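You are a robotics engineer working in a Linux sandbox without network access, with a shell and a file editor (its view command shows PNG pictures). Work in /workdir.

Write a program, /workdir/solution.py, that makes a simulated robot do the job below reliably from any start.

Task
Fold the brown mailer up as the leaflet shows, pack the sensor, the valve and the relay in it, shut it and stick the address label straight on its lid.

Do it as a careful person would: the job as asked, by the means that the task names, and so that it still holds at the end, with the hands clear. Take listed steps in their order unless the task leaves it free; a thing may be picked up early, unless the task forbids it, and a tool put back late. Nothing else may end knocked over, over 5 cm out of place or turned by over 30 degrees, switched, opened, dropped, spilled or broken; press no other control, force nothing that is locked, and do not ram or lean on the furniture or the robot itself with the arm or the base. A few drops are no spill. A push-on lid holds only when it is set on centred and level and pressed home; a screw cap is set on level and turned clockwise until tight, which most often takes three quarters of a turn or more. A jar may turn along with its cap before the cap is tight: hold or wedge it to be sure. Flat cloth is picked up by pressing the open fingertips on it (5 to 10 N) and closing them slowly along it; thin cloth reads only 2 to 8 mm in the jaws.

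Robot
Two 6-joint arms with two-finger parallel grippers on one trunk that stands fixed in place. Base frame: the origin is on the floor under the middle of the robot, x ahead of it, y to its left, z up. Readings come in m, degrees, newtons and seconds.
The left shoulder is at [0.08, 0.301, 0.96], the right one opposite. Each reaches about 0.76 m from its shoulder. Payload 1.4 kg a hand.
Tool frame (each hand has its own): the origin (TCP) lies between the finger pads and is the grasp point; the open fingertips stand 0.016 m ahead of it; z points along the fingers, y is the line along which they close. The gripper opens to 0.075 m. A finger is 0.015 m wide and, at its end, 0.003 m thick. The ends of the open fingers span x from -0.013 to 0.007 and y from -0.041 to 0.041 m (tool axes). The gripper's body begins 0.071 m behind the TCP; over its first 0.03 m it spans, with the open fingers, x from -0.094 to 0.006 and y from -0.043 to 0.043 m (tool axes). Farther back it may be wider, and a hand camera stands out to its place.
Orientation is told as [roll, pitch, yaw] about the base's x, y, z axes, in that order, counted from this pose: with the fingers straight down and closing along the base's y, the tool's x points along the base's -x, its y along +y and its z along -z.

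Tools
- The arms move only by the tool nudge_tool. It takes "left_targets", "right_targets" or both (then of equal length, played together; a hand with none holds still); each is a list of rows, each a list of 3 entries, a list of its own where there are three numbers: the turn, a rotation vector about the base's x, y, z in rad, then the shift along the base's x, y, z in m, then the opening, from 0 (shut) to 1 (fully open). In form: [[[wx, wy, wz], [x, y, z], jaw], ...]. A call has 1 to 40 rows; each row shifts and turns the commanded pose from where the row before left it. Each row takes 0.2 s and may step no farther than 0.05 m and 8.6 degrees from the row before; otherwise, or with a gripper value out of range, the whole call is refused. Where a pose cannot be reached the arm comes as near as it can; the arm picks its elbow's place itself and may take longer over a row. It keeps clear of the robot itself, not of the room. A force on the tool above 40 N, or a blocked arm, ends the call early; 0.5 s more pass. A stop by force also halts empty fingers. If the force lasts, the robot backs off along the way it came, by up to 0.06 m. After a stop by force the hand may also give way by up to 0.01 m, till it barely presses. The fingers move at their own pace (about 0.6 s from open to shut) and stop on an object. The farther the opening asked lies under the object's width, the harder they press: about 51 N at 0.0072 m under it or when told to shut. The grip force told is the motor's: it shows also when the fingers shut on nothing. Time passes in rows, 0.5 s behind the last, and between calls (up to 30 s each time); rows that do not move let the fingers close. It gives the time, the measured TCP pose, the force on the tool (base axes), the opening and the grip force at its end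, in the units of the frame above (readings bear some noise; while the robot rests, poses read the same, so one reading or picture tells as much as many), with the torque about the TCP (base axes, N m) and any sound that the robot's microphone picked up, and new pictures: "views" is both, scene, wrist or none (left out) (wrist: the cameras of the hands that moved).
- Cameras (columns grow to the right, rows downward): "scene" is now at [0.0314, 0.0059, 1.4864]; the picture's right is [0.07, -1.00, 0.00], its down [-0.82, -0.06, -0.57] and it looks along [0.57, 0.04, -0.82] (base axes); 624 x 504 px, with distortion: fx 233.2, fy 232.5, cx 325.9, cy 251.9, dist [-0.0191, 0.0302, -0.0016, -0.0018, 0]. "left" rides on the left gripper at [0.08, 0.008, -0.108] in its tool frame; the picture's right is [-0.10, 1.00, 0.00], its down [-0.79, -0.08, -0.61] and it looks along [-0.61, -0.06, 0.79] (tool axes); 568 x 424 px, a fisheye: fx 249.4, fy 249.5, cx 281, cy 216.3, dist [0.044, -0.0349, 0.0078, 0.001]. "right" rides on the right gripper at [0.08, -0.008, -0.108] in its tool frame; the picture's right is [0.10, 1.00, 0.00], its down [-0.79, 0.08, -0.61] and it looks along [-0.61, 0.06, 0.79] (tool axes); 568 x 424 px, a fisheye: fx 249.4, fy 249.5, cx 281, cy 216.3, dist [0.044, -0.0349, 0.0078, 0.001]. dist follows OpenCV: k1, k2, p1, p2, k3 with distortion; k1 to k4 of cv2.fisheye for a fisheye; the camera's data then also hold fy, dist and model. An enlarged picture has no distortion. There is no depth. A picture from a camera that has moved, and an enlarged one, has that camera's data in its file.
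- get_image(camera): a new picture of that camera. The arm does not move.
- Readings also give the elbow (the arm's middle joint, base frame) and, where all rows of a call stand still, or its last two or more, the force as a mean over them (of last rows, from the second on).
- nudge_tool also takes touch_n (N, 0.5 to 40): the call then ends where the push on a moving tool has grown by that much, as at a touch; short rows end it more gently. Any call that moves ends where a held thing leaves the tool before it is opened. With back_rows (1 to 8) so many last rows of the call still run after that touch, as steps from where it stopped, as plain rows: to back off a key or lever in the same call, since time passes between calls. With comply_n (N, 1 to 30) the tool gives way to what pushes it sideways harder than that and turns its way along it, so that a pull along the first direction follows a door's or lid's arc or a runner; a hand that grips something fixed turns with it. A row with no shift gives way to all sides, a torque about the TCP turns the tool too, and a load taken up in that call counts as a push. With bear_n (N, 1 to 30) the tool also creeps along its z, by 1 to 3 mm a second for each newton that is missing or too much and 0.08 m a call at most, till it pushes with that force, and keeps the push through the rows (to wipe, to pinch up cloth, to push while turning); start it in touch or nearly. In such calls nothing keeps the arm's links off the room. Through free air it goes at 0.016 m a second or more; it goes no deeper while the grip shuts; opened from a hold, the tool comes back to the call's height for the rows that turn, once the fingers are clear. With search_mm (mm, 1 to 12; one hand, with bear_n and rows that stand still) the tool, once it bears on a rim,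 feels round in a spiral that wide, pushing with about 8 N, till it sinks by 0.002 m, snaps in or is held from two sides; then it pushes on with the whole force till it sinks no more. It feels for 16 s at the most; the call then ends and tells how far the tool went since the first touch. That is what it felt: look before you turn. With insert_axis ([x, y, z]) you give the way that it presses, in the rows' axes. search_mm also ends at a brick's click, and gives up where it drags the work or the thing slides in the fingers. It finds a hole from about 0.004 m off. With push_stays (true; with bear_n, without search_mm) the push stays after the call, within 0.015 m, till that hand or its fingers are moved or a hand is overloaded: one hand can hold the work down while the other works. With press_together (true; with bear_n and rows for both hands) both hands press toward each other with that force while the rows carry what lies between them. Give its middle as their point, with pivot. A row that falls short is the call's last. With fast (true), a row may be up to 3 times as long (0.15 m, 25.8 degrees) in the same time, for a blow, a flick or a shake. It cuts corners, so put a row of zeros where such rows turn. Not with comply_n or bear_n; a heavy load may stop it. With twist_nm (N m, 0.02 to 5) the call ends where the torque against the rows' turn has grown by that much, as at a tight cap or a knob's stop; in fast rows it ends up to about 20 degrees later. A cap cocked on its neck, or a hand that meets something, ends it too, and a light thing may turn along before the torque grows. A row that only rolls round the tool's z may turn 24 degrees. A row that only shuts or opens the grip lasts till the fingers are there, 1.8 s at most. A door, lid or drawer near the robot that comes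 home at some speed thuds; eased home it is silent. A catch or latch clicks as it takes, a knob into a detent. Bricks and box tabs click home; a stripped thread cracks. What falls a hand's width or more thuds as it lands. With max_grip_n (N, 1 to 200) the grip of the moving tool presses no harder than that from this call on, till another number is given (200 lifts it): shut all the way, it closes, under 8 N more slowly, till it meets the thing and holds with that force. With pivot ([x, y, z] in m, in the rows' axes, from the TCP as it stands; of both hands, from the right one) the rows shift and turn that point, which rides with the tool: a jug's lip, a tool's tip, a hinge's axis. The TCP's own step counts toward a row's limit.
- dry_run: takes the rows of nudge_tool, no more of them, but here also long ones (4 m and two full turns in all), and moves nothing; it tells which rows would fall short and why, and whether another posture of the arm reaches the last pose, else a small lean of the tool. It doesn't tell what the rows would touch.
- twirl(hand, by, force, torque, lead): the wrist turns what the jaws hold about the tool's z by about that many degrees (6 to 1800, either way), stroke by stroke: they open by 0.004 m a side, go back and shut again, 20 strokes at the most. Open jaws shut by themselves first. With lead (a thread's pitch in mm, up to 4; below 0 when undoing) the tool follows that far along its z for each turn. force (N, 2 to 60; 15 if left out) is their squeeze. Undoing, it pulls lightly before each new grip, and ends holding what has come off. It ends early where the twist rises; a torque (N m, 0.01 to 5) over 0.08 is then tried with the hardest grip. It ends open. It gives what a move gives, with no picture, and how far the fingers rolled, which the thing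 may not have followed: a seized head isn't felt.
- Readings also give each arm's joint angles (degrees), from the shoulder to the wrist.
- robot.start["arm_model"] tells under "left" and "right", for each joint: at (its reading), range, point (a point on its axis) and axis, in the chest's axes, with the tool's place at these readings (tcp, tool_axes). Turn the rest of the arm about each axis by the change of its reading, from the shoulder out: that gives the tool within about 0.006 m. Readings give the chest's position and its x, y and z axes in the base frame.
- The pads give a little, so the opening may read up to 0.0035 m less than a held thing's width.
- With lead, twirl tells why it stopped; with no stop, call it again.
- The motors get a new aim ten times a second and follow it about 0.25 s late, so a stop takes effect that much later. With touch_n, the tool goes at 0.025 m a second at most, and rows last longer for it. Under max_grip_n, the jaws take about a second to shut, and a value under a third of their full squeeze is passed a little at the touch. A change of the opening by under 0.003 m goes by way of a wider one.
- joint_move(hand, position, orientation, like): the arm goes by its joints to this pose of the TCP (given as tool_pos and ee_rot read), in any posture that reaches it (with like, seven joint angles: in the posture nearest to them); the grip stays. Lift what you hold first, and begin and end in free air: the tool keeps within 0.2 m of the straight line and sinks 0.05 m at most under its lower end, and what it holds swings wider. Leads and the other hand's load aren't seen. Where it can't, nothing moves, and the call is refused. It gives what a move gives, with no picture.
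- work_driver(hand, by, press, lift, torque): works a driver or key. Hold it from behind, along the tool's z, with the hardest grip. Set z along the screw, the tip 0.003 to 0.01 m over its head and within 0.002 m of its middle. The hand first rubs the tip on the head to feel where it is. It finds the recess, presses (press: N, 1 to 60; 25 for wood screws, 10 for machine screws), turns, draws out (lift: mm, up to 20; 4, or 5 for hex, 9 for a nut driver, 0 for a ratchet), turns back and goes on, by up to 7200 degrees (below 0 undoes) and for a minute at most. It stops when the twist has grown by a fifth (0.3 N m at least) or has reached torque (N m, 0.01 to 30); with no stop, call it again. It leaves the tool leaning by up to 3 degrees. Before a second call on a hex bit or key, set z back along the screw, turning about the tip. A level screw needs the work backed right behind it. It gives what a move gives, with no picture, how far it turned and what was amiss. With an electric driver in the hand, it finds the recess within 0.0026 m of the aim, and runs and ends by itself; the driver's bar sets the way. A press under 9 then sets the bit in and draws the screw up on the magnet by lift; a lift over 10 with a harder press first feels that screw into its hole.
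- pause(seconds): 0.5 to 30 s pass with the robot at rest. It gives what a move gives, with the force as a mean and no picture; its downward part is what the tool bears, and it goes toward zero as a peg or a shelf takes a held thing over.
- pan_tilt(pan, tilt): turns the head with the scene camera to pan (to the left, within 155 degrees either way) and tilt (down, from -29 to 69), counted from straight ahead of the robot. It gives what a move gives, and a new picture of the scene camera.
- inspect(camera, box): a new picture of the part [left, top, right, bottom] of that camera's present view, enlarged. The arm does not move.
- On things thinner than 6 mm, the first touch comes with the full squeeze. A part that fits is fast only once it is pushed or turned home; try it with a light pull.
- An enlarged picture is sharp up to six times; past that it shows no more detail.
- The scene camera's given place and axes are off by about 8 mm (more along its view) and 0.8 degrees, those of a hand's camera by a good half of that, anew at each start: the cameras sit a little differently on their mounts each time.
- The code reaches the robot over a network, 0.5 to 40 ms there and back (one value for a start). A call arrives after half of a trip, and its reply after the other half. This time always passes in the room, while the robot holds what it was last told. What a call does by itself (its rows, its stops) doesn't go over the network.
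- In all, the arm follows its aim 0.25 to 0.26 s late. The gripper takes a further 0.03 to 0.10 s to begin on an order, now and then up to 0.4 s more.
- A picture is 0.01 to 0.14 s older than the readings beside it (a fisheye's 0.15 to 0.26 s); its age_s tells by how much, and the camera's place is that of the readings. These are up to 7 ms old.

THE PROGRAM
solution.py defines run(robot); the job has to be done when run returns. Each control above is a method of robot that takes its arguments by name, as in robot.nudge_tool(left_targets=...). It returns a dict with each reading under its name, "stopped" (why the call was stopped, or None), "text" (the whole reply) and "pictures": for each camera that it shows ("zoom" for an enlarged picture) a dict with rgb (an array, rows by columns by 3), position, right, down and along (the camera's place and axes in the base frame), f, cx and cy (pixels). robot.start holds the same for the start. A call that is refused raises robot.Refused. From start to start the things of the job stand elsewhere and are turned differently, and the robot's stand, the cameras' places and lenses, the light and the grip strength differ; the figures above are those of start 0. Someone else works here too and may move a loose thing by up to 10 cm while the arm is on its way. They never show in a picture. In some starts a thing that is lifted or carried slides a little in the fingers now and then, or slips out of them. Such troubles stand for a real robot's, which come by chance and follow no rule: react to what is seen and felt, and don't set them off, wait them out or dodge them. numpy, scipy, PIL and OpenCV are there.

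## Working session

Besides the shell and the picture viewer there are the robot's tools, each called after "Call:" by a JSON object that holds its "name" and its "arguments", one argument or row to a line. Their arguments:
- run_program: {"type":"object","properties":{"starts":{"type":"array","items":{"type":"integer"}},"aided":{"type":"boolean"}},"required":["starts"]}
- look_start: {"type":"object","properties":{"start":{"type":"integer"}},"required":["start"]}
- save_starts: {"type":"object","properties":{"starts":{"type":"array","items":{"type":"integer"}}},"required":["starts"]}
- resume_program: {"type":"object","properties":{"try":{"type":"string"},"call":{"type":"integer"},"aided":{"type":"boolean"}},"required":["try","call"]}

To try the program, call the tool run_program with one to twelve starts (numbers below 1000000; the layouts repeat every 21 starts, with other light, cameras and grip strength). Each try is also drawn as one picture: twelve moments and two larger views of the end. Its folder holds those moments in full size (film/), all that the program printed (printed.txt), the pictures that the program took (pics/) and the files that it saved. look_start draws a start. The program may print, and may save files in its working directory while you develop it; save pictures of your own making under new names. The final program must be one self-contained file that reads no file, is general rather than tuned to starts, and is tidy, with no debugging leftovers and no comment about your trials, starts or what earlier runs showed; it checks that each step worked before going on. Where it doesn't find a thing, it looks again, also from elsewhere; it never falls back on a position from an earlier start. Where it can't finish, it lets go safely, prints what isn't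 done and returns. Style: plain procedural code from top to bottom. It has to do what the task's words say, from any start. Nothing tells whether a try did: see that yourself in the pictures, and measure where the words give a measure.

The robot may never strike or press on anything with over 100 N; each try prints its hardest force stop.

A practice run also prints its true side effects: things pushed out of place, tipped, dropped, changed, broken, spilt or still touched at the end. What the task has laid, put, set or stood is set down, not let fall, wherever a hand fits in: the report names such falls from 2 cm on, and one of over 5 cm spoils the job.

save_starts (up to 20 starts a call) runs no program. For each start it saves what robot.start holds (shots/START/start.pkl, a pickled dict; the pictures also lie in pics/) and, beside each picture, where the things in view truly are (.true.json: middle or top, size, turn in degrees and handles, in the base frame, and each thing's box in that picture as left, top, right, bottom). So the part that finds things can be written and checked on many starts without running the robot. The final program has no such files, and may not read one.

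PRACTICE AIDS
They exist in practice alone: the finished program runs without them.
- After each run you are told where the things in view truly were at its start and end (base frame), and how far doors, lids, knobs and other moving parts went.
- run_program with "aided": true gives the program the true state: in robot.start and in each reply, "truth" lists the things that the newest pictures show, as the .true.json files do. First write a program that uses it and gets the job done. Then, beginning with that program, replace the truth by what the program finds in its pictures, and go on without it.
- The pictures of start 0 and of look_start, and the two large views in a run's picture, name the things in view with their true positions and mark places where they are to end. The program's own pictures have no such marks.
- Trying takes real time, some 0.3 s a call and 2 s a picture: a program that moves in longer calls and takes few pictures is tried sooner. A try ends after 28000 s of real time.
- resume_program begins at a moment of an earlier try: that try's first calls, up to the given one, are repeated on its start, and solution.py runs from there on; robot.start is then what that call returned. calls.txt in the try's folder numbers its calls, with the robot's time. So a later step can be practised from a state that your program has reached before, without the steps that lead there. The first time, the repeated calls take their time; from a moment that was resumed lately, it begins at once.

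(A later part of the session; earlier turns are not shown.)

```bash
cd /workdir; cat src/a_base.py src/d_move.py
```

```text
import itertools
import re

import numpy as np
import cv2
from scipy.optimize import least_squares
from scipy.spatial.transform import Rotation

# Lengths are in mm, angles in degrees, forces in N. A pose is a 4 x 4 matrix.

TABLE = 740.0
SIDE = {'left': 1, 'right': -1}
S = {}


# ---------------------------------------------------------------- geometry

def sin(a):
    return np.sin(np.radians(a))


def cos(a):
    return np.cos(np.radians(a))


def unit(v):
    v = np.asarray(v, float)
    return v / (np.linalg.norm(v, axis=-1, keepdims=True) + 1e-12)


def shift(*p):
    T = np.eye(4)
    T[:3, 3] = np.ravel(p)
    return T


def turn(axis, angle, about=(0, 0, 0)):
    """The pose that turns by angle round the axis through a point."""
    T = np.eye(4)
    T[:3, :3] = cv2.Rodrigues(unit(axis) * np.radians(angle))[0]
    T[:3, 3] = about - T[:3, :3] @ about
    return T


def twist(v):
    """The pose made of a shift v[:3] and a rotation vector v[3:]."""
    return shift(v[:3]) @ turn(v[3:], np.linalg.norm(v[3:]))


def rotvec(T):
    return np.degrees(Rotation.from_matrix(T[:3, :3]).as_rotvec())


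def inv(T):
    return np.linalg.inv(T)


def at(T, p):
    return np.asarray(p, float) @ T[:3, :3].T + T[:3, 3]


def flat_pose(x, y, yaw, z=TABLE):
    return shift(x, y, z) @ turn(Z, yaw)


def heading(T):
    return np.degrees(np.arctan2(T[1, 0], T[0, 0]))


def wrap(a, period=360):
    return (a + period / 2) % period - period / 2


X, Y, Z = np.eye(3)
DOWN = np.diag([-1.0, 1, -1, 1])


# ---------------------------------------------------------------- the arms' joints

def chain(h, q):
    """A point on each joint's axis, the axes, and the tool's pose."""
    s = SIDE[h]
    base = shift(60, 300 * s, 960) @ turn(Z, -s * q[0])
    upper = base @ shift(20, 0, 0) @ turn(Y, q[1])
    fore = upper @ shift(0, 0, 264) @ turn(Y, q[2] - 90)
    wrist = fore @ shift(245, 0, 60) @ turn(Y, q[3] - 90)
    hand = wrist @ shift(0, 0, -74) @ turn(X, s * (q[4] - 90)) @ turn(Z, s * q[5]) @ DOWN
    points = np.array([T[:3, 3] for T in (base, upper, fore, wrist, hand, hand)])
    axes = np.array([-s * Z, base[:3, 1], base[:3, 1], base[:3, 1], s * wrist[:3, 0], -s * hand[:3, 2]])
    return points, axes, hand @ shift(44, 0, 166.3)


def forward(h, q):
    return chain(h, q)[2]


def joints_for(h, T):
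    s = SIDE[h]
    w = at(T, [-44, 0, -166.3]) - [60, 300 * s, 960]
    yaw = np.degrees(np.arctan2(w[1], w[0]))
    pitch, roll, spin = Rotation.from_matrix((turn(Z, -yaw) @ T @ DOWN)[:3, :3]).as_euler('YXZ', degrees=True)
    v = np.array([np.hypot(w[0], w[1]) - 20 + 74 * sin(pitch), w[2] + 74 * cos(pitch)])
    fore = np.hypot(245, 60)
    bend = np.degrees(np.arccos(np.clip((v @ v - 264 ** 2 - fore ** 2) / (2 * 264 * fore), -1, 1)))
    q2 = np.degrees(np.arctan2(v[0], v[1]) - np.arctan2(fore * sin(bend), 264 + fore * cos(bend)))
    q3 = bend + np.degrees(np.arctan2(60, 245))
    return np.array([-s * yaw, q2, q3, pitch + 180 - q2 - q3, s * roll + 90, s * spin])


def read_pose(h, reply):
    T = shift(1000 * np.array(reply[h + '_tool_pos']))
    T[:3, :3] = Rotation.from_euler('xyz', reply[h + '_ee_rot'], degrees=True).as_matrix()
    return T @ DOWN


# ---------------------------------------------------------------- moving the arms

LOW = np.array([-148, -88, 15, -88, 2, -118.0])
HIGH = np.array([173, 118, 175, 88, 178, 118.0])
STIFFNESS = np.radians([80, 80, 80, 10, 10, 10]) * 1000  # N mm a degree
FRICTION = np.array([0.35, 1.15, 0.9, 0.85, 0.65, 0.62])  # degrees by which a joint trails its command
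TIP = np.array([0, 0, 16.0])
OPEN = 75.0


class Failed(Exception):
    """A step did not work."""


def require(condition, trouble):
    if not condition:
        raise Failed(trouble)


def call(name, **arguments):
    reply = getattr(S['robot'], name)(**arguments)
    if 'left_tool_pos' in reply:
        S['reply'] = reply
    S['clicks'] += reply['text'].count('click')
    return reply


def begin(robot):
    S.update(robot=robot, reply=robot.start, box=np.eye(4), folds={}, scene=np.eye(4), place=None, carried=None, pinch=None,
             clicks=0)
    for h in SIDE:
        T = read_pose(h, robot.start)
        S[h] = dict(command=T, q=joints_for(h, T), lead=np.zeros(6), offsets=np.zeros(6), local=np.zeros(6),
                    trim=np.zeros(6), jaw=OPEN, way=way(T), mount=MOUNT[h])


def read_joints(h):
    return joints_for(h, read_pose(h, S['reply']))


def tool_pose(h):
    """Where the hand truly is."""
    return twist_at(forward(h, read_joints(h) + S[h]['offsets']), S[h]['local'])


def twist_at(T, v):
    """A tool pose shifted by v[:3] and turned by v[3:] about its tip, in base axes."""
    return shift(v[:3]) @ turn(v[3:], np.linalg.norm(v[3:]), at(T, TIP)) @ T


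def gap(h):
    return 1000 * S['reply'][h + '_finger_gap']


def way(pose, point=TIP, force=(0, 0, 0), jaw=None, free=False):
    """A pose to pass, with the force that the tool's point is to push with; a free one is reached joint by joint."""
    return dict(pose=pose, point=np.array(point, float), force=np.array(force, float), jaw=jaw, free=free)


def aim(place, fingers, closing, point=TIP, force=(0, 0, 0), frame=None, **more):
    """The way that puts a point of the tool at a place; everything is given in the mailer's axes or another frame."""
    frame = S['box'] if frame is None else frame
    z = unit(fingers)
    y = unit(closing - z * (z @ closing))
    T = np.eye(4)
    T[:3, :3] = np.column_stack([np.cross(y, z), y, z])
    return way(frame @ shift(place) @ T @ shift(-np.array(point)), point, frame[:3, :3] @ force, **more)


def shifted(w, by=(0, 0, 0), force=None, frame=None, **more):
    """The same way, moved along the mailer's axes or with another force."""
    R = (S['box'] if frame is None else frame)[:3, :3]
    return {**w, 'pose': shift(R @ by) @ w['pose'], 'force': w['force'] if force is None else R @ force,
            'jaw': None, 'free': False, **more}


def margin(h, pose):
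    """By how many degrees the joints stay inside their ranges."""
    q = joints_for(h, pose) - S[h]['offsets']
    return min((q - LOW).min(), (HIGH - q).min(), q[2] - 20)


def leeway(h, pose, trunk=193):
    """How much room a pose leaves at the joints, over the table and before the trunk; 3 mm count as a degree."""
    x, y, z = np.vstack([chain(h, joints_for(h, pose))[0][3:5], at(pose, [[88, 0, -120], [-96, 45, -70], [-96, -45, -70]])]).T
    ahead = np.where(abs(y) > 230, 99, x - trunk + 20 * (z > 1010))
    return min(margin(h, pose), (z.min() - TABLE - 13) / 3, ahead.min() / 3)


def between(h, a, b, step):
    """The ways of single rows from a to b."""
    start, end = at(a['pose'], b['point']), at(b['pose'], b['point'])
    spin = rotvec(b['pose'] @ inv(a['pose']))
    qa, qb = joints_for(h, a['pose']), joints_for(h, b['pose'])
    angle = np.linalg.norm(qb - qa) if b['free'] else np.linalg.norm(spin)
    n = int(max(np.linalg.norm(end - start) / step, angle / min(7.5, 0.6 * step),
                np.linalg.norm(b['force'] - a['force']) / 2.5)) + 1
    ways = []
    for t in np.arange(1, n + 1) / n:
        pose = shift(t * (end - start)) @ turn(spin, t * np.linalg.norm(spin), start) @ a['pose']
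        if b['free']:
            straight, pose = pose, forward(h, qa + t * (qb - qa))
            pose = shift(max(0, (at(straight, TIP) - at(pose, TIP))[2]) * Z) @ pose
        ways.append({**b, 'pose': pose, 'force': a['force'] + t * (b['force'] - a['force'])})
    return ways


def command_for(h, w):
    """The command that brings the soft, rubbing joints to a way."""
    arm = S[h]
    q = joints_for(h, twist_at(w['pose'], arm['trim'] - arm['local'])) - arm['offsets']
    arm['lead'] = np.clip(arm['lead'] + 8 * (q - arm['q']), -FRICTION, FRICTION)
    arm['q'], arm['way'] = q, w
    points, axes, T = chain(h, q)
    load = np.cross(axes, at(T, w['point']) - points) @ w['force'] / STIFFNESS
    return forward(h, np.clip(q + arm['lead'] + load, LOW + 0.5, HIGH - 0.5))


def move(step=30, rest=0, options=None, **ways):
    """Takes one or both hands along their ways, by about step mm a row; two hands keep in time way by way."""
    goals = []
    for i in range(max(map(len, ways.values()))):
        paths = {h: between(h, S[h]['way'], w[i], step) if i < len(w) else [S[h]['way']] for h, w in ways.items()}
        n = max(map(len, paths.values()))
        for k in range(n):
            goals.append({})
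            for h, path in paths.items():
                w = path[-(-(k + 1) * len(path) // n) - 1]
                S[h]['jaw'] = S[h]['jaw'] if w['jaw'] is None else w['jaw']
                goals[-1][h] = command_for(h, w), S[h]['jaw']
    play(goals + goals[-1:] * rest, options or {}, (step <= 15) + (step <= 30))


def play(goals, options, bumps):
    """Sends the hands through commanded poses and openings, going on after so many stops."""
    while goals:
        rows, reached = {h: [] for h in goals[0]}, []
        command = {h: S[h]['command'] for h in rows}
        for i, goal in enumerate(goals):
            steps = {h: np.r_[(T - command[h])[:3, 3], rotvec(T @ inv(command[h]))] for h, (T, _) in goal.items()}
            parts = int(max(max(np.linalg.norm(v[:3]) / 49, np.linalg.norm(v[3:]) / 8.5) for v in steps.values())) + 1
            if len(reached) + parts > 40:
                break
            for _ in range(parts):
                for h, v in steps.items():
                    rows[h].append([list(np.radians(v[3:] / parts)), list(v[:3] / parts / 1000), goal[h][1] / OPEN])
                    command[h] = shift(v[:3] / parts) @ turn(v[3:], np.linalg.norm(v[3:]) / parts, command[h][:3, 3]) @ command[h]
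                reached.append((i, dict(command)))
        reply = call('nudge_tool', **{h + '_targets': r for h, r in rows.items()}, **options)
        cut = re.search(r'(?:stopped in|as the arm can:) row (\d+)', reply['text'])
        row = int(cut[1]) - 1 if cut else len(reached) - 1
        for h in rows:
            before, goal = reached[row - 1][1][h] if row else S[h]['command'], reached[row][1][h]
            short = re.search(h + r' hand out of reach.*?short by ([\d.]+) m and ([\d.]+) deg', reply['text'])
            S[h]['command'] = stopped_short(before, goal, short) if short else goal
        if 'out of reach' in reply['text'] and not reply['stopped']:
            require(all(apart(S[h]['command'], goals[reached[row][0]][h][0]) < 70 for h in rows), 'a hand cannot get to its place')
        goals = goals[reached[row][0] + (not reply['stopped']):]
        if reply['stopped']:
            goals = [{h: (S[h]['command'], S[h]['jaw']) for h in SIDE} | goal for goal in goals]
            for h in SIDE:
                S[h]['command'] = read_pose(h, reply)
            bumps -= 'held thing left' not in reply['stopped']
            require(bumps >= 0, 'a move ended short: ' + reply['stopped'])


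def apart(a, b):
    """How far two poses are apart, with 3 mm for each degree."""
    return np.linalg.norm((b - a)[:3, 3]) + 3 * np.linalg.norm(rotvec(b @ inv(a)))


def stopped_short(a, b, short):
    """Where the command stands after a row from a to b has fallen short."""
    t = np.clip(1 - (1000 * float(short[1]) + 3 * float(short[2])) / (apart(a, b) + 1e-9), 0, 1)
    spin = rotvec(b @ inv(a))
    return shift(t * (b - a)[:3, 3]) @ turn(spin, t * np.linalg.norm(spin), a[:3, 3]) @ a


def miss(h):
    """How far the tool's point is from its way, in the mailer's axes."""
    w = S[h]['way']
    return S['box'][:3, :3].T @ (at(tool_pose(h), w['point']) - at(w['pose'], w['point']))


def where(h, point=None):
    """The place of a point of the tool in the mailer's axes."""
    return at(inv(S['box']) @ tool_pose(h), S[h]['way']['point'] if point is None else point)


def settle(h, axes=(1, 1, 1), close=0.8, tries=3):
    """Corrects the command till the hand is on its way along the given axes of the mailer."""
    for _ in range(tries):
        off = S['box'][:3, :3] @ (miss(h) * axes)
        tilt = rotvec(tool_pose(h) @ inv(S[h]['way']['pose']))
        if np.linalg.norm(off) < close:
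            return
        S[h]['trim'] = np.clip(S[h]['trim'] - 0.7 * np.r_[off, tilt], -25, 25)
        move(**{h: [S[h]['way']]})


def approach(h, ways):
    """Goes along ways twice, the second time corrected by what the hand has missed their end by."""
    move(step=8, **{h: ways})
    S[h]['trim'][:3] -= S['box'][:3, :3] @ miss(h)
    move(step=8, **{h: ways})


def travel(**ways):
    """Takes hands through free air."""
    for h in ways:
        S[h]['trim'] = np.zeros(6)
    move(step=45, **{h: [{**w, 'free': True} for w in path] for h, path in ways.items()})


def parked(h):
    return way(shift(270, 400 * SIDE[h], 960) @ DOWN, jaw=OPEN)


def ready(h):
    """The way over the table from which a hand goes out to the parts."""
    return way(shift(330, min(330, S['edge'] - 110) if h == 'left' else -330, 920) @ DOWN)


def aside(h):
    """The way on which an arm hides nothing of the table."""
    return way(shift(200, 470 * SIDE[h], 1010) @ turn(Z, 30 * SIDE[h]) @ DOWN, jaw=OPEN)
```

```bash
cd /workdir; cat src/j_job.py; cat dev/dbg.py
```

```text
# ---------------------------------------------------------------- the job

def survey():
    travel(**{h: [aside(h)] for h in SIDE})
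    calibrate(*find_mailer())
    S['view'] = picture('scene')
    look(moved=3, half=330)
    find_table()
    S['parts'] = {}
    find_parts(*PARTS)
    map_room(S['parts'].values())


def fold_back_ear(h):
    crease_back_ear(h)
    check(**{'back_ear' + LETTER[h]: 35})
    require(fold('back_ear' + LETTER[h]) > 70, 'a back ear does not stay up')


def fold_front_wall():
    if fold('front') < 6:
        start_front_crease()
        check(front=4)
        require(fold('front') > 5, 'the front wall does not stay off the table')
    for _ in range(2):
        if fold('front') < 60 or see_front_wall() < 82:
            crease_front()
            check(front=8, front_earL=15, front_earR=15)
            require(see_front_wall() > 30, 'the finger has missed the front wall')
    require(fold('front') > 72, 'the front wall does not stay up')


def fold_front_ear(h):
    if see_front_ear(h) < 75:
        crease_front_ear(h)
        check(front=3)
    require(see_front_ear(h) >= 75, 'a front ear does not stay in')


def first_hand():
    return 'right' if S['place'][1, 3] > 35 else 'left'


def raise_first_flap():
    h = first_hand()
    drag_box(S['place'], 2.2)
    crease_side(h)
    lift(**{h: OPEN, OTHER[h]: 36})
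    check(**{'outer' + LETTER[h]: 18})
    require(fold('outer' + LETTER[h]) > 28, 'a side flap does not stay up')


def fold_side(first):
    h = first_hand() if first else OTHER[first_hand()]
    if fold('top' + LETTER[h]) == 0:
        S['clicks'] = 0
        roll_side(h, raise_back(OTHER[h]) if first else crease_side(h))
    check(10, back=4, lid=3)
    if S['clicks'] < 2 and not flap_shows(h):
        press_side(h)
        check(back=3, lid=3)
    require(not flap_shows(h), 'a side wall does not stay down')


def place_box():
    S['place'] = S['later']
    drag_box(S['place'])


def fold_wings():
    turn_wings()
    check(10, lid=4, wingL=15, wingR=15)
    require(min(fold('wingL'), fold('wingR')) > 35, 'a wing does not stay in')


def square_wings():
    for h in 2 * list(SIDE):
        if fold('wing' + LETTER[h]) < 83:
            flatten_wing(h)
            check(10, lid=4, wingL=12, wingR=12)
    require(min(fold('wingL'), fold('wingR')) >= 83, 'a wing does not stay square to the lid')


def fold_tuck():
    hold = hold_rim()
    turn_tuck(hold)
    tip_lid(hold)
    check(12, back=3, lid=6, tuck=6)
    require(fold('tuck') > 35, 'the tuck flap does not stay bent')


def shut_lid():
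    if 38 < lid_angle() < 68:
        raise_lid(hold_rim())
        check(12, lid=10, tuck=10, wingL=12, wingR=12)
    if lid_angle() < 17:
        square_wings()
        tip_lid(hold_rim())
        check(12, back=3, lid=6, tuck=6)
        require(lid_angle() > 17, 'the lid does not stay tipped')
    hold = hold_rim()
    if lid_angle() < 68:
        view_lid()
        tuck_in(hold)
    else:
        travel(left=[shifted(on_lid(lid_angle(), -10, 0, 66), [-20, 0, 60], jaw=66)])
    press_lid(hold)
    see_lid()
    require(lid_angle() > SHUT, 'the lid does not stay shut')


def stick_label():
    if S['pinch']:
        lay_label()
    press_label()


# Each step: what it does, its function and arguments, and the folds that are unsure when it has failed.
STEPS = (('finding the things', survey, [], []),
         ('placing the blank', place_blank, [], []),
         ('the left back ear', fold_back_ear, ['left'], ['back_earL']),
         ('the front wall', fold_front_wall, [], ['front', 'front_earL', 'front_earR']),
         ('the right back ear', fold_back_ear, ['right'], ['back_earR']),
         ('the left front ear', fold_front_ear, ['left'], []),
         ('the right front ear', fold_front_ear, ['right'], []),
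         ('the first side flap', raise_first_flap, [], ['outerL', 'outerR']),
         ('the first side wall', fold_side, [True], ['back']),
         ('the second side wall', fold_side, [False], ['back']),
         ('placing the box', place_box, [], []),
         *[('packing the ' + name, pack, [name], []) for name in SLOTS],
         ('placing the packed box', place_box, [], []),
         ('the wings', fold_wings, [], ['lid', 'wingL', 'wingR']),
         ('squaring the wings', square_wings, [], ['wingL', 'wingR']),
         ('the tuck flap', fold_tuck, [], ['lid', 'tuck']),
         ('shutting the lid', shut_lid, [], []),
         ('taking the label', take_label, [], []),
         ('sticking the label on', stick_label, [], []))


def withdraw():
    """Puts a carried part back, lets go of the card and parks the hands; the label stays between the fingers."""
    for h in SIDE:
        S[h].update(trim=np.zeros(6), local=np.zeros(6))
        S[h]['way'] = way(tool_pose(h))
    if S['carried'] and gap(S['carried'][0]) > 10:
        h, part, slant = S['carried']
        move(step=15, **{h: [shifted(S[h]['way'], max(0, 100 - where(h)[2]) * Z), gripping(part, slant, 90)]})
        lower(h, part, slant)
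    ways = {}
    for h in SIDE:
        w = {**S[h]['way'], 'jaw': 0 if h == 'right' and S['pinch'] else min(gap(h) + 18, OPEN)}
        up = np.clip(220 - where(h)[2], 0, 120)
        ways[h] = [w] * 3 + [backed(w, up / 4), shifted(backed(w, up / 4), [-up / 3 * SIDE[h], 0, up])]
    move(step=15, **ways)
    travel(**{h: [parked(h) | {'jaw': None}] for h in SIDE})


def look_anew(unsure):
    """Finds the mailer and its unsure folds again, and brings it back to its place."""
    if fold('lid') > 15 and not unsure:
        choose(dict(lid=10, tuck=10), *[dict(lid=lid + 90 - fold('back'), tuck=tuck) for lid, tuck in ((18, 55), (52, 55), (90, 85))])
        see_lid()
    elif 'back' in unsure and fold('topL') + fold('topR') == 0:
        park()
        choose(dict(floor=8, back=15), dict(floor=0), dict(floor=22, back=22))
    elif S['place'] is not None:
        check(15, **dict.fromkeys(unsure, 35))
        if apart(S['box'], S['place']) > 45 and fold('front') > 70:
            drag_box(S['place'])
        elif apart(S['box'], S['place']) > 45 and S['folds']:
            slide_to(station(S['place']), 1)


def attempt(step, arguments, unsure):
    """Does a step, three times at the most; tells whether it worked."""
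    for again in (False, True, True):
        try:
            if again:
                withdraw()
                look_anew(unsure)
            step(*arguments)
            return True
        except Exception as trouble:
            debug(traceback.format_exc())
            print('Trouble:', trouble)
    return False


def overlay(pic,T,folds,up=1):
    im=cv2.resize(pic['rgb'],None,fx=up,fy=up,interpolation=cv2.INTER_CUBIC); im=np.clip(im*(225/np.percentile(im,95)),0,255).astype('u1').copy(); poses=panel_poses(folds)
    for name,(rim,_) in RIMS.items():
        p=project(pic,at(T@poses[name],rim.mean(0))); cv2.polylines(im,[(np.clip((p+.5)*up-.5,-3000,3000)*8).astype('i4')],True,(255,0,255),1,cv2.LINE_AA,3)
    for p in match(pic,T,folds,3)[2]: cv2.circle(im,tuple(((p+.5)*up).astype(int)),1,(0,255,0),-1)
    return im
def sheet(I,cols=3,w=None,out='/workdir/scratch/m.png'):
    w=w or I[0].shape[1]; h=int(w*I[0].shape[0]/I[0].shape[1]); I=[cv2.resize(i,(w,h),interpolation=cv2.INTER_AREA) for i in I]; I+=[I[0]*0]*(-len(I)%cols)
    cv2.imwrite(out,np.vstack([np.hstack(I[i:i+cols]) for i in range(0,len(I),cols)])[...,::-1])
import pickle,zlib,base64,traceback,time
np.set_printoptions(precision=1,suppress=True,linewidth=200)
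D=dict(n=0,k=0,truth={})
_call=call
def call(name,**kw):
    r=_call(name,**kw); D['n']+=1
    if not D.get('sur') and not D.get('replay'):
        with open('log.pkl','ab') as f: pickle.dump((name,{**r,'pictures':{k:{**p,'rgb':cv2.imencode('.png',p['rgb'])[1]} for k,p in (r.get('pictures') or {}).items()}}),f)
    if r.get('truth'): D['truth']={t['name'].replace('brown mailer ',''):t for t in r['truth']}; D['tn']=D['n']
    ex=[l for l in r.get('text','').split('\n') if l and name=='nudge_tool' and not l.startswith(('left_','right_','time','chest','head','left joint','right joint','stops so far'))]
    if ex: print('  !',D['n'],ex)
    return r
_ov=overlay
def debug(*a,overlay=None):
    print('[%d]'%D['n'],*a,end='')
    if overlay and 'rgb' in overlay[0]:
        cv2.imwrite('o%03d.jpg'%D['n'],_ov(*overlay)[...,::-1])
        pickle.dump(({k:v for k,v in overlay[0].items() if k not in('brown','pale','warm','valid','red')},*overlay[1:]),open('o%03d.pkl'%D['n'],'wb'))
    print(' '+truths() if D.get('tn')==D['n'] else '')
def truths():
    T=D['truth']; o=' '.join('%s=%.0f'%(k.replace('left ','L').replace('right ','R').replace(' wall','').replace(' ',''),v['now']) for k,v in T.items() if abs(v.get('now',0))>0.7)
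    if 'brown mailer' in T: t=T['brown mailer']; o+=' box%s y%.0f t%d'%(at(inv(S['box']),np.array(t['centre'])*1000).round(0),wrap(t['yaw']-heading(S['box'])),t['tilt'])
    return '| '+o
def rep(h,tag=''):
    print('[%d]'%D['n'],tag,h[0],'at',where(h),'miss',miss(h),'rot',S['box'][:3,:3].T@rotvec(tool_pose(h)@inv(S[h]['way']['pose'])),'F',S['box'][:3,:3].T@S['reply'][h+'_contact_force'],'gap %.1f grip %.0f'%(gap(h),S['reply'][h+'_gripper_force']))
def peek(tag='',cam='scene',c=(0,0,30),half=170):
    if D.get('sur'): call('inspect')
    elif cam=='scene': p=enlarged(at(S['box'],c),half)
    else: p=picture(cam)
    debug(tag)
    if not D.get('sur') and not D.get('replay'): cv2.imwrite('o%03d.jpg'%D['n'],np.clip(p['rgb'][...,::-1]*(225/np.percentile(p['rgb'],95)),0,255).astype("u1"))
def checkpoint(name):
    st={k:v for k,v in S.items() if k not in('robot','reply','view','picture')}; st['view']={k:(v if k!='rgb' else np.zeros(v.shape,'u1')) for k,v in S['view'].items() if k not in('brown','pale','warm','valid','red')}
    st['reply']={k:v for k,v in S['reply'].items() if k not in('pictures','truth')}
    open('ck_%s.txt'%name,'w').write(base64.b64encode(zlib.compress(pickle.dumps(st))).decode()); print('CHECKPOINT',name,'call',D['n'],'t',S['reply']['time'])
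    open('ck_%s.n'%name,'w').write(str(D['n']))
def restore(robot):
    t,n=STATE[min(STATE,key=lambda t:abs(t-robot.start['time']))]; S.update(pickle.loads(zlib.decompress(base64.b64decode(t)))); S['robot']=robot; D['n']=n
_print=print
def print(*a,**k):
    if D.get('sur') or D.get('replay') or not D.get('file'): return _print(*a,**k)
    if a and str(a[0]).startswith(('Trouble','The label')): _print(D['n'],*[str(x)[:90] for x in a])
    with open('dbg.txt','a') as f: _print(*a,**k,file=f)
def parts_truth():
    T=D['truth']; b=T.get('brown mailer')
    if not b: return ''
    B=flat_pose(b['centre'][0]*1000,b['centre'][1]*1000,b['yaw'])
    return [(k[0],at(inv(B),np.array(T[k]['centre'])*1000).round().tolist(),round(wrap(T[k]['yaw']-b['yaw'])),round(T[k]['tilt'])) for k in PARTS if k in T and np.linalg.norm(np.subtract(T[k]['centre'],b['centre']))<0.15]

_move=move
def move(step=30,rest=0,options=None,**ways):
    for h,ws in ways.items():
        m=min((margin(h,w['pose']),i) for i,w in enumerate(ws))
        if m[0]<-1: print('  margin',D['n']+1,h,round(m[0]),m[1],joints_for(h,ws[m[1]]['pose']).round())
    return _move(step,rest,options,**ways)

def label_truth():
    T=D['truth']; b=T.get('brown mailer'); l=[v for k,v in T.items() if 'label' in k and 'feed' not in k]
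    if not b or not l: return ''
    return at(inv(flat_pose(b['centre'][0]*1000,b['centre'][1]*1000,b['yaw'])),np.array(l[0]['centre'])*1000),round(wrap(l[0]['yaw']-b['yaw'],90),1),l[0].get('tilt')
PEEK=False
```

```bash
cd /workdir; for s in 35 46 29; do echo == $s; awk '/CHECKPOINT 07/{p=1} /CHECKPOINT 10|FAILED/{p=0} p' runs/069_start$s/dbg.txt | cut -c1-260 | head -60; done
```

```text
== 35
CHECKPOINT 07 call 228 t 448.4
   done: the right front ear
[234] look  [-5.9  4.4  1.2] {'lid': -1} 0.88 | Rfrontear=91 Lfrontear=92 Lbackear=91 box[-7.  6.  2.] y1 t0
[237] look left [-2.5 -0.7 -0.1] [ 0.2 -0.6  1.7 -0.3 -0.   0.2] 0.98 | Rfrontear=91 front=88 Lfrontear=92 Rbackear=95 box[-1.  2.  2.] y-0 t0
[243] down | Linner=5 Rfrontear=91 Lwalltop=6 front=90 Louter=12 Lfrontear=92 Lbackear=91 Rbackear=95 box[1. 1. 2.] y-0 t0
[244] up [ 3.8 -3.6  0.6] | Linner=10 Rfrontear=91 front=90 Lwalltop=13 Lfrontear=92 Louter=90 Lbackear=91 Rbackear=95 box[1. 1. 2.] y-0 t0
[248] look  [3.  0.3 0.3] {'outerL': 44} 0.87 | Linner=1 Lwalltop=1 Louter=44 Lfrontear=92 Rfrontear=91 Lbackear=91 box[1. 1. 2.] y-0 t0
CHECKPOINT 08 call 248 t 494.7
   done: the first side flap
[255] raised r at [91.  63.  45.8] miss [ 1.   3.9 -4. ] rot [-1.5 -0.4  0.8] F [-0.5  2.3  5.2] gap 2.2 grip 50
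[256] look  [1.1 1.1 0. ] {'back': 58} 0.85 | Rbackear=90 Lfrontear=92 front=85 Louter=43 Rfrontear=91 back=57 Lbackear=90 box[-1.  3.  1.] y-0 t0
[262] raised r at [94.3 38.2 36.5] miss [  4.3  -3.4 -10.1] rot [-2.7 -0.7  0.3] F [0. 2. 5.] gap 2.0 grip 50
[263] look  [ 2.3 -0.3 -1.5] {'back': 78} 0.83 | Rbackear=89 Lfrontear=92 front=84 Rfrontear=91 Louter=42 Lbackear=90 back=77 box[1. 1. 1.] y-1 t0
[269] raised r at [97.1 31.1 31.5] miss [  7.1  -4.6 -12.3] rot [-3.  -0.7  0.1] F [0.6 2.7 1.8] gap 2.3 grip 50
[270] look  [ 4.5  0.4 -2.5] {'back': 81} 0.86 | Rbackear=88 Lfrontear=91 front=81 Rfrontear=91 Louter=42 Lbackear=90 back=80 box[3. 2. 1.] y-3 t0
[276] raised r at [92.  34.3 33.3] miss [  2.   -1.4 -10.5] rot [-2.8 -0.6  1.1] F [-0.3  2.3  3.6] gap 2.1 grip 50
[277] look  [-0.4  5.8 -1. ] {'back': 82} 0.75 | Rbackear=88 Lfrontear=91 front=77 Rfrontear=91 Louter=41 Lbackear=90 back=81 box[-1.  8.  1.] y-1 t0
[281] look  [-0.2 -0.2  0. ] {'back': 85} 0.63 | Rbackear=88 Rfrontear=91 back=84 front=77 Lbackear=90 box[-0.  1.  2.] y-0 t1
[283] up [  4.6 -16.9  -6.2] | Linner=4 Rbackear=89 Lwalltop=5 Rfrontear=92 Louter=90 Lfrontear=91 Lbackear=90 box[-1.  0.  3.] y1 t1
[284] level [ -1.  -17.  -11.7] | Lwalltop=60 Rbackear=89 Linner=52 Louter=91 Lfrontear=97 Lbackear=95 Rfrontear=92 box[-2. -1.  3.] y1 t1
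[285] down [ -0.7 -10.9   1. ] 25.9 | Linner=112 Louter=90 Rbackear=88 Lwalltop=46 Lbackear=90 Lfrontear=89 Rfrontear=91 box[-0.  2.  2.] y-0 t0
[286] down | Linner=113 Louter=90 Rbackear=88 Lwalltop=46 Lbackear=90 Lfrontear=89 Rfrontear=91 box[-0.  2.  2.] y-0 t0
[288] squeezed l at [-85.2 -37.1  79.7] miss [ 1.1 -7.   8.6] rot [-0.7 -2.7  1.8] F [-1.  -2.5  6.3] gap 8.1 grip 43
[288]  | Linner=123 Louter=90 Rbackear=88 Lwalltop=56 Lbackear=90 Lfrontear=90 Rfrontear=90 box[-0.  2.  1.] y-0 t0
[290] pressed l at [-88.5 -40.5  58.7] miss [  2.6 -10.3  -0.5] rot [-1.1 -2.   1.8] F [ 1.  -5.1 27.5] gap 13.4 grip 4
[290]  | Louter=90 Linner=121 Rbackear=88 Lbackear=90 Lwalltop=52 Lfrontear=90 Rfrontear=90 box[-0.  2.  1.] y-0 t0
[293] squeezed l at [-75.5 -35.1  76.1] miss [ 6.1 -5.   5.5] rot [-0.1 -4.5  3.2] F [-5.2 -4.   2.4] gap 9.3 grip 47
[293]  | Louter=90 Linner=122 Rbackear=92 Lbackear=90 Lwalltop=57 Lfrontear=90 Rfrontear=95 Router=2 back=83 box[3. 2. 5.] y1 t2
[295] pressed l at [-89.3 -44.   57.4] miss [  1.7 -13.9  -1.8] rot [-2.  -1.7  1.1] F [ 0.5 -4.  29.3] gap 10.7 grip 9
[295]  | Louter=90 Linner=116 Rbackear=91 Lbackear=90 Lwalltop=63 Lfrontear=90 Rfrontear=91 Router=1 back=83 box[ 2. -1.  1.] y2 t0
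[298] squeezed l at [-73.9 -32.1  74.1] miss [ 7.7 -2.   3.5] rot [ 0.6 -5.6  4.1] F [-2.7 -1.1  0.5] gap 9.0 grip 50
[298]  | Louter=90 Linner=120 Rbackear=93 Lbackear=90 Lwalltop=59 Lfrontear=90 Rfrontear=92 Router=2 back=84 box[5. 1. 4.] y2 t2
[300] pressed l at [-88.9 -44.   56.7] miss [  2.2 -13.8  -2.5] rot [-1.8 -1.7  1.6] F [-0.3 -4.8 26.8] gap 10.7 grip 9
[300]  | Louter=90 Linner=108 Rbackear=92 Lbackear=90 Lwalltop=71 Lfrontear=90 Rfrontear=91 back=83 box[ 3. -4.  1.] y3 t0
[305] look  [ 4.8 -7.4  3.7] {'back': 70, 'lid': -11} 0.46 | Lwalltop=38 Linner=70 Rfrontear=91 Louter=51 Lfrontear=88 Rbackear=92 box[ 2. -7.  1.] y4 t0
[305] Traceback (most recent call last):
  File "solution.py", line 2308, in attempt
    step(*arguments)
    ~~~~^^^^^^^^^^^^
  File "solution.py", line 2189, in fold_side
    require(not flap_shows(h), 'a side wall does not stay down')
    ~~~~~~~^^^^^^^^^^^^^^^^^^^^^^^^^^^^^^^^^^^^^^^^^^^^^^^^^^^^^
  File "solution.py", line 420, in require
    raise Failed(trouble)
<run_path>.Failed: a side wall does not stay down
 | Lwalltop=38 Linner=70 Rfrontear=91 Louter=51 Lfrontear=88 Rbackear=92 box[-2.  1.  1.] y-0 t0
Trouble: a side wall does not stay down
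[309] look  [-0.2 -0.3  0.1] {'back': 43} 0.68 | Lwalltop=38 Linner=70 Rfrontear=91 Louter=51 Lfrontear=88 Rbackear=92 box[-2.  1.  1.] y-0 t0
[311] look  [0. 0. 0.] {'back': 43, 'lid': -11} 0.68 | Lwalltop=38 Linner=70 Rfrontear=91 Louter=51 Lfrontear=88 Rbackear=92 box[-2.  1.  1.] y-0 t0
[311] Traceback (most recent call last):
  File "solution.py", line 2308, in attempt
    step(*arguments)
    ~~~~^^^^^^^^^^^^
  File "solution.py", line 2189, in fold_side
    require(not flap_shows(h), 'a side wall does not stay down')
    ~~~~~~~^^^^^^^^^^^^^^^^^^^^^^^^^^^^^^^^^^^^^^^^^^^^^^^^^^^^^
  File "solution.py", line 420, in require
    raise Failed(trouble)
<run_path>.Failed: a side wall does not stay down
 | Lwalltop=38 Linner=70 Rfrontear=91 Louter=51 Lfrontear=88 Rbackear=92 box[-2.  1.  1.] y-0 t0
== 46
CHECKPOINT 07 call 179 t 329.3
   done: the right front ear
[182] look left [-2.4  0.9 -0.1] [-0.2 -0.6  1.8 -0.8  0.1 -0.4] 0.88 | Rfrontear=91 front=90 Lfrontear=92 Rbackear=96 box[ 3. -5.  2.] y-0 t0
[186] down | Linner=6 front=90 Rfrontear=91 Lwalltop=6 Louter=12 Lfrontear=92 Lbackear=90 Rbackear=96 box[ 4. -5.  2.] y-1 t0
[187] up [ 0.6  0.2 -0.2] | Linner=8 front=90 Rfrontear=91 Lwalltop=10 Lfrontear=92 Louter=90 Lbackear=90 Rbackear=96 box[ 4. -5.  2.] y-1 t0
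[191] look  [ 2.2  0.1 -0.3] {'outerL': 45} 0.9 | Linner=1 Lwalltop=1 Louter=43 Lfrontear=92 Rfrontear=91 Lbackear=90 box[ 4. -5.  2.] y-1 t0
CHECKPOINT 08 call 191 t 359.0
   done: the first side flap
[198] raised r at [81.7 72.2 59.8] miss [-8.3 11.4 10.1] rot [ 2.2  4.8 -1.8] F [-1.  -0.3  8.4] gap 2.4 grip 53
[199] look  [ 8.2 -5.4 -5.2] {'back': 56} 0.84 | Rbackear=87 Lfrontear=92 front=86 Louter=42 Rfrontear=91 back=55 Lbackear=90 box[ 10. -10.   1.] y-6 t0
[205] raised r at [92.1 34.2 34.6] miss [  2.1  -8.3 -12.3] rot [-3.5  1.  -0.7] F [ 2.   0.2 13. ] gap 2.1 grip 53
[206] look  [-0.3 10.5 -2.5] {'back': 72} 0.77 | Rbackear=89 Lfrontear=92 front=77 Rfrontear=91 Louter=41 Lbackear=90 back=71 Lwalltop=1 box[1. 7. 3.] y-3 t1
[212] raised r at [94.5 28.7 33.4] miss [  4.5  -6.9 -10.4] rot [-2.5  0.7 -1.2] F [0.9 1.7 3.9] gap 2.2 grip 53
[213] look  [ 3.4  2.  -1.9] {'back': 79} 0.74 | Rbackear=90 Lfrontear=92 front=74 Rfrontear=91 Louter=41 Lbackear=90 back=79 box[ 4. -2.  1.] y-2 t0
[219] raised r at [92.5 33.1 34.9] miss [ 2.5 -2.6 -8.9] rot [-1.7  0.5 -1. ] F [0.6 0.2 6.3] gap 2.1 grip 53
[220] look  [ 2.2  4.4 -0.7] {'back': 79} 0.78 | Rbackear=91 Lfrontear=92 front=72 Rfrontear=91 Louter=40 Lbackear=90 back=79 box[4. 0. 1.] y-1 t0
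[226] raised r at [91.6 32.3 37.4] miss [ 1.6 -3.3 -6.4] rot [-1.5  0.6 -0.8] F [1.3 1.  6.6] gap 2.0 grip 53
[227] look  [ 1.5  2.  -0.4] {'back': 83} 0.78 | Rbackear=91 Lfrontear=92 front=70 Rfrontear=91 Louter=40 Lbackear=90 back=83 box[ 4. -2.  1.] y-0 t0
[231] look  [ 0.3 -0.2  0.1] {'back': 87} 0.7 | Rbackear=92 Rfrontear=91 back=87 front=71 Lbackear=90 box[ 2. -4.  1.] y0 t0
[233] up [ 7.4 -9.5 -5. ] | Rbackear=92 Linner=6 Lwalltop=8 Rfrontear=91 Louter=90 Lfrontear=92 Lbackear=90 box[ 2. -4.  1.] y-0 t0
[234] level [  1.1 -10.5 -10.1] | Lwalltop=48 Rbackear=92 Linner=61 Louter=90 Lbackear=90 Lfrontear=97 Rfrontear=91 box[ 2. -5.  1.] y-0 t0
[235] down [ 7.6  1.8 13.4] 33.300000000000004 | Linner=110 Rbackear=90 Lwalltop=31 Louter=90 Lbackear=90 Lfrontear=89 Rfrontear=91 box[6. 5. 1.] y-3 t0
[236] down | Linner=110 Rbackear=90 Lwalltop=31 Louter=90 Lbackear=90 Lfrontear=89 Rfrontear=91 box[6. 5. 1.] y-3 t0
[238] squeezed l at [-75.9 -28.3  91. ] miss [10.5  1.9 19.8] rot [ 1.3 -3.9 -0.8] F [-2.  -4.3  9.4] gap 28.6 grip 44
[238]  | Linner=114 Rbackear=90 Lwalltop=31 Louter=90 Lbackear=90 Lfrontear=90 Rfrontear=91 box[6. 6. 1.] y-3 t0
[241] squeezed l at [-65.7 -16.3  93.2] miss [15.9 13.8 22.6] rot [ 3.5 -6.1 -1.1] F [-5.2 -4.9  6. ] gap 27.7 grip 47
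[241]  | Linner=116 Lwalltop=31 Rbackear=89 Louter=90 Lbackear=95 Lfrontear=91 Rfrontear=87 box[11. 14.  3.] y-5 t2
[244] squeezed l at [-65.4 -16.2  93.9] miss [16.2 14.  23.3] rot [ 4.2 -5.2 -0.9] F [-4.2 -3.4  5.9] gap 27.8 grip 48
[244]  | Lwalltop=32 Linner=113 Rbackear=89 Louter=91 Lbackear=99 Lfrontear=92 Rfrontear=87 box[10. 14.  2.] y-5 t1
[249] look  [-0.5 10.5 -3.8] {'back': 72, 'lid': -11} 0.45 | Rfrontear=87 Lwalltop=29 Rbackear=88 Linner=66 Lfrontear=88 Louter=51 box[2. 7. 1.] y-4 t0
[249] Traceback (most recent call last):
  File "solution.py", line 2308, in attempt
    step(*arguments)
    ~~~~^^^^^^^^^^^^
  File "solution.py", line 2189, in fold_side
    require(not flap_shows(h), 'a side wall does not stay down')
    ~~~~~~~^^^^^^^^^^^^^^^^^^^^^^^^^^^^^^^^^^^^^^^^^^^^^^^^^^^^^
  File "solution.py", line 420, in require
    raise Failed(trouble)
<run_path>.Failed: a side wall does not stay down
 | Rfrontear=87 Lwalltop=29 Rbackear=88 Linner=66 Lfrontear=88 Louter=51 box[ 3. -4.  1.] y-0 t0
Trouble: a side wall does not stay down
[253] look  [-0.1 -0.  -0.1] {'back': 48} 0.7 | Rfrontear=87 Lwalltop=29 Rbackear=88 Linner=66 Lfrontear=88 box[ 3. -4.  1.] y-0 t0
[259] look  [ 4.4 -0.5 -0.8] {'lid': -12} 0.68 | Lwalltop=29 Linner=66 Louter=51 Lfrontear=88 Rfrontear=87 Lbackear=95 box[ 6. -5.  1.] y-1 t0
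[261] look  [-0.  0. -0.] {'back': 47, 'lid': -12} 0.69 | Lwalltop=29 Linner=66 Louter=51 Lfrontear=88 Rfrontear=87 Lbackear=95 box[ 2. -4.  1.] y-0 t0
[261] Traceback (most recent call last):
  File "solution.py", line 2308, in attempt
    step(*arguments)
    ~~~~^^^^^^^^^^^^
  File "solution.py", line 2189, in fold_side
    require(not flap_shows(h), 'a side wall does not stay down')
    ~~~~~~~^^^^^^^^^^^^^^^^^^^^^^^^^^^^^^^^^^^^^^^^^^^^^^^^^^^^^
  File "solution.py", line 420, in require
    raise Failed(trouble)
<run_path>.Failed: a side wall does not stay down
 | Lwalltop=29 Linner=66 Louter=51 Lfrontear=88 Rfrontear=87 Lbackear=95 box[ 2. -4.  1.] y-0 t0
Trouble: a side wall does not stay down
[265] look  [-0.  0. -0.] {'back': 47} 0.69 | Lwalltop=29 Linner=66 Louter=51 Lfrontear=88 Rfrontear=87 Lbackear=95 box[ 2. -4.  1.] y-0 t0
[267] look  [ 0. -0.  0.] {'back': 47, 'lid': -11} 0.69 | Lwalltop=29 Linner=66 Louter=51 Lfrontear=88 Rfrontear=87 Lbackear=95 box[ 2. -5.  1.] y-0 t0
[267] Traceback (most recent call last):
== 29
CHECKPOINT 07 call 168 t 321.4
   done: the right front ear
[171] look left [ 2.4 -2.5  0.7] [ 0.6  0.6  2.2 -0.4 -0.8  0.6] 0.96 | Rfrontear=91 front=89 Lfrontear=91 Rbackear=95 box[-2. -2.  2.] y0 t0
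[177] down | Linner=6 Rfrontear=91 Lwalltop=6 front=90 Louter=12 Lfrontear=91 Lbackear=89 Rbackear=95 box[-6. -7.  2.] y2 t0
[178] up [ 1.3 -1.1 -0.7] | Linner=12 Rfrontear=91 front=90 Lwalltop=15 Louter=90 Lfrontear=91 Lbackear=89 Rbackear=95 box[-6. -7.  2.] y2 t0
[182] look  [-3.8 -4.3  0.6] {'outerL': 45} 0.87 | Linner=1 Lwalltop=1 Rfrontear=91 Louter=44 Lfrontear=91 Rbackear=95 box[-6. -7.  2.] y2 t0
CHECKPOINT 08 call 182 t 352.7
   done: the first side flap
[189] raised r at [88.2 57.9 49.9] miss [-1.8 -2.8  0.1] rot [-0.5  0.5 -0.2] F [-0.3 -0.5  9.7] gap 1.9 grip 58
[190] look  [1.4 0.8 0.1] {'back': 57} 0.83 | Rbackear=90 Lfrontear=91 front=88 Louter=43 Rfrontear=91 Lbackear=89 back=56 box[-2. -1.  1.] y1 t0
[196] raised r at [88.2 36.8 45.9] miss [-1.8 -5.3 -0.8] rot [-1.2  0.6  0.5] F [ 0.7 -3.3 10.9] gap 2.2 grip 58
[197] look  [-0.   1.   0.4] {'back': 78} 0.78 | Rbackear=90 Lfrontear=91 front=88 Rfrontear=91 Louter=43 Lbackear=89 back=77 box[-3. -1.  1.] y1 t0
[203] raised r at [87.5 32.7 42. ] miss [-2.5 -3.  -1.8] rot [-0.8  0.5  0.6] F [-0.3  1.2  7.2] gap 1.9 grip 59
[204] look  [0.1 2.  1. ] {'back': 84} 0.77 | Rbackear=90 Lfrontear=91 Rfrontear=91 front=88 Lbackear=89 Louter=43 back=83 box[-2.  1.  1.] y2 t0
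[208] look  [-0.2  0.   0. ] {'back': 87} 0.73 | Rbackear=90 Rfrontear=91 back=86 front=88 Lbackear=89 box[-2. -1.  1.] y1 t0
[210] up [ 7.8 -7.9 -2.8] | Linner=5 Rbackear=90 Rfrontear=91 Lwalltop=6 Louter=90 Lbackear=90 box[-2. -1.  1.] y1 t0
[211] level [ -6.  -13.2 -16.2] | Lwalltop=98 Rbackear=91 Linner=12 Louter=89 Lbackear=90 Lfrontear=91 Rfrontear=91 box[-2. -1.  1.] y2 t0
[212] down [-2.8 -5.4 -2.5] 30.8 | Linner=57 Louter=90 Rbackear=91 Lbackear=90 Lwalltop=99 Lfrontear=91 Rfrontear=91 box[-1. -1.  1.] y2 t0
[213] down | Linner=58 Louter=90 Rbackear=91 Lbackear=90 Lwalltop=99 Lfrontear=91 Rfrontear=91 box[-1. -1.  1.] y2 t0
  ! 214 ['stopped in row 3 (left hand): the held thing left the tool; the commanded pose is now the measured one']
[216] squeezed l at [-84.2 -28.6  76.5] miss [2.1 1.5 5.4] rot [-0.5 -2.5  0.6] F [0.4 0.4 3.9] gap 8.5 grip 58
[216]  | Linner=109 Louter=90 Rbackear=90 Lbackear=90 Lwalltop=71 Lfrontear=90 Rfrontear=91 box[3. 4. 1.] y-0 t0
  ! 218 ['heard: click, click']
[218] pressed l at [-91.8 -31.5  58.3] miss [-0.8 -1.3 -0.9] rot [0.9 0.2 0. ] F [-0.2 -2.2 22.7] gap 10.1 grip 6
[218]  | Louter=90 Linner=92 Lbackear=90 Rbackear=90 Lwalltop=88 Lfrontear=90 Rfrontear=91 box[3. 4. 1.] y-0 t0
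[223] look  [ 4.8  5.8 -0.6] {'back': 84, 'lid': 1} 0.8 | Rfrontear=91 Lwalltop=88 Lfrontear=90 Rbackear=90 box[3. 4. 1.] y-0 t0
CHECKPOINT 09 call 223 t 427.1
   done: the first side wall
[226] look right [-1.1 -1.   0.1] [ 0.3 -0.3  2.3  0.6 -0.4 -0.5] 0.79 | Lfrontear=90 front=88 Lwalltop=88 Linner=92 Louter=90 Lbackear=90 Rfrontear=91 box[-2. -2.  1.] y0 t0
[232] down | Rinner=6 Lfrontear=90 front=91 Rwalltop=6 Linner=92 Lwalltop=88 Louter=90 Router=5 Lbackear=90 Rfrontear=91 box[-8. -8.  1.] y1 t0
[233] up [-1.5 -0.9 -2. ] | Rinner=8 Lfrontear=90 front=91 Rwalltop=9 Linner=92 Lwalltop=88 Louter=90 Router=90 Rfrontear=91 box[-8. -8.  1.] y1 t0
[236] up [ -7.8 -10.1  -4.3] | Rinner=2 Lfrontear=90 Rwalltop=3 front=91 Linner=92 Lwalltop=88 Louter=90 Router=90 Rbackear=90 box[-8. -7.  1.] y1 t0
[237] level [  0.6 -12.7 -13.8] | Rwalltop=89 Router=90 Rinner=22 Rbackear=90 Rfrontear=91 Lfrontear=90 front=91 Linner=92 Lwalltop=88 Louter=90 box[-7. -7.  1.] y1 t0
[238] down [-3.5 -6.6 -5. ] 30.3 | Rinner=68 Router=90 Rbackear=90 Rwalltop=90 Rfrontear=91 Lfrontear=90 front=91 Linner=92 Lwalltop=88 Louter=90 box[-7. -7.  1.] y1 t0
[239] down | Rinner=68 Router=90 Rbackear=90 Rwalltop=90 Rfrontear=91 Lfrontear=90 front=91 Linner=92 Lwalltop=88 Louter=90 box[-7. -7.  1.] y1 t0
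  ! 240 ['stopped in row 3 (right hand): the held thing left the tool; the commanded pose is now the measured one']
[242] squeezed r at [ 81.7 -32.   74.3] miss [-4.7 -1.8  3.2] rot [-1.7  3.   0.1] F [0.9 1.3 2.9] gap 8.8 grip 58
[242]  | Router=90 Rinner=107 Rbackear=90 Rwalltop=73 Rfrontear=90 Lfrontear=90 front=91 Linner=92 Lwalltop=88 Louter=90 box[-7. -5.  2.] y2 t0
  ! 244 ['heard: click, click']
[244] pressed r at [ 89.2 -34.9  58.2] miss [-1.9 -4.8 -1. ] rot [-0.7 -0.5  1.2] F [-1.1 -4.7 26. ] gap 9.3 grip 9
[244]  | Router=90 Rinner=96 Rbackear=90 Rwalltop=85 Rfrontear=90 Lfrontear=90 front=91 Linner=92 Lwalltop=88 Louter=90 box[-7. -5.  1.] y2 t0
[249] look  [-4.8 -2.6  1.6] {'back': 84, 'lid': 1} 0.76 | Rwalltop=88 Rfrontear=90 Router=90 Lwalltop=88 Rinner=91 Lfrontear=90 Louter=90 box[-7. -5.  1.] y2 t0
```

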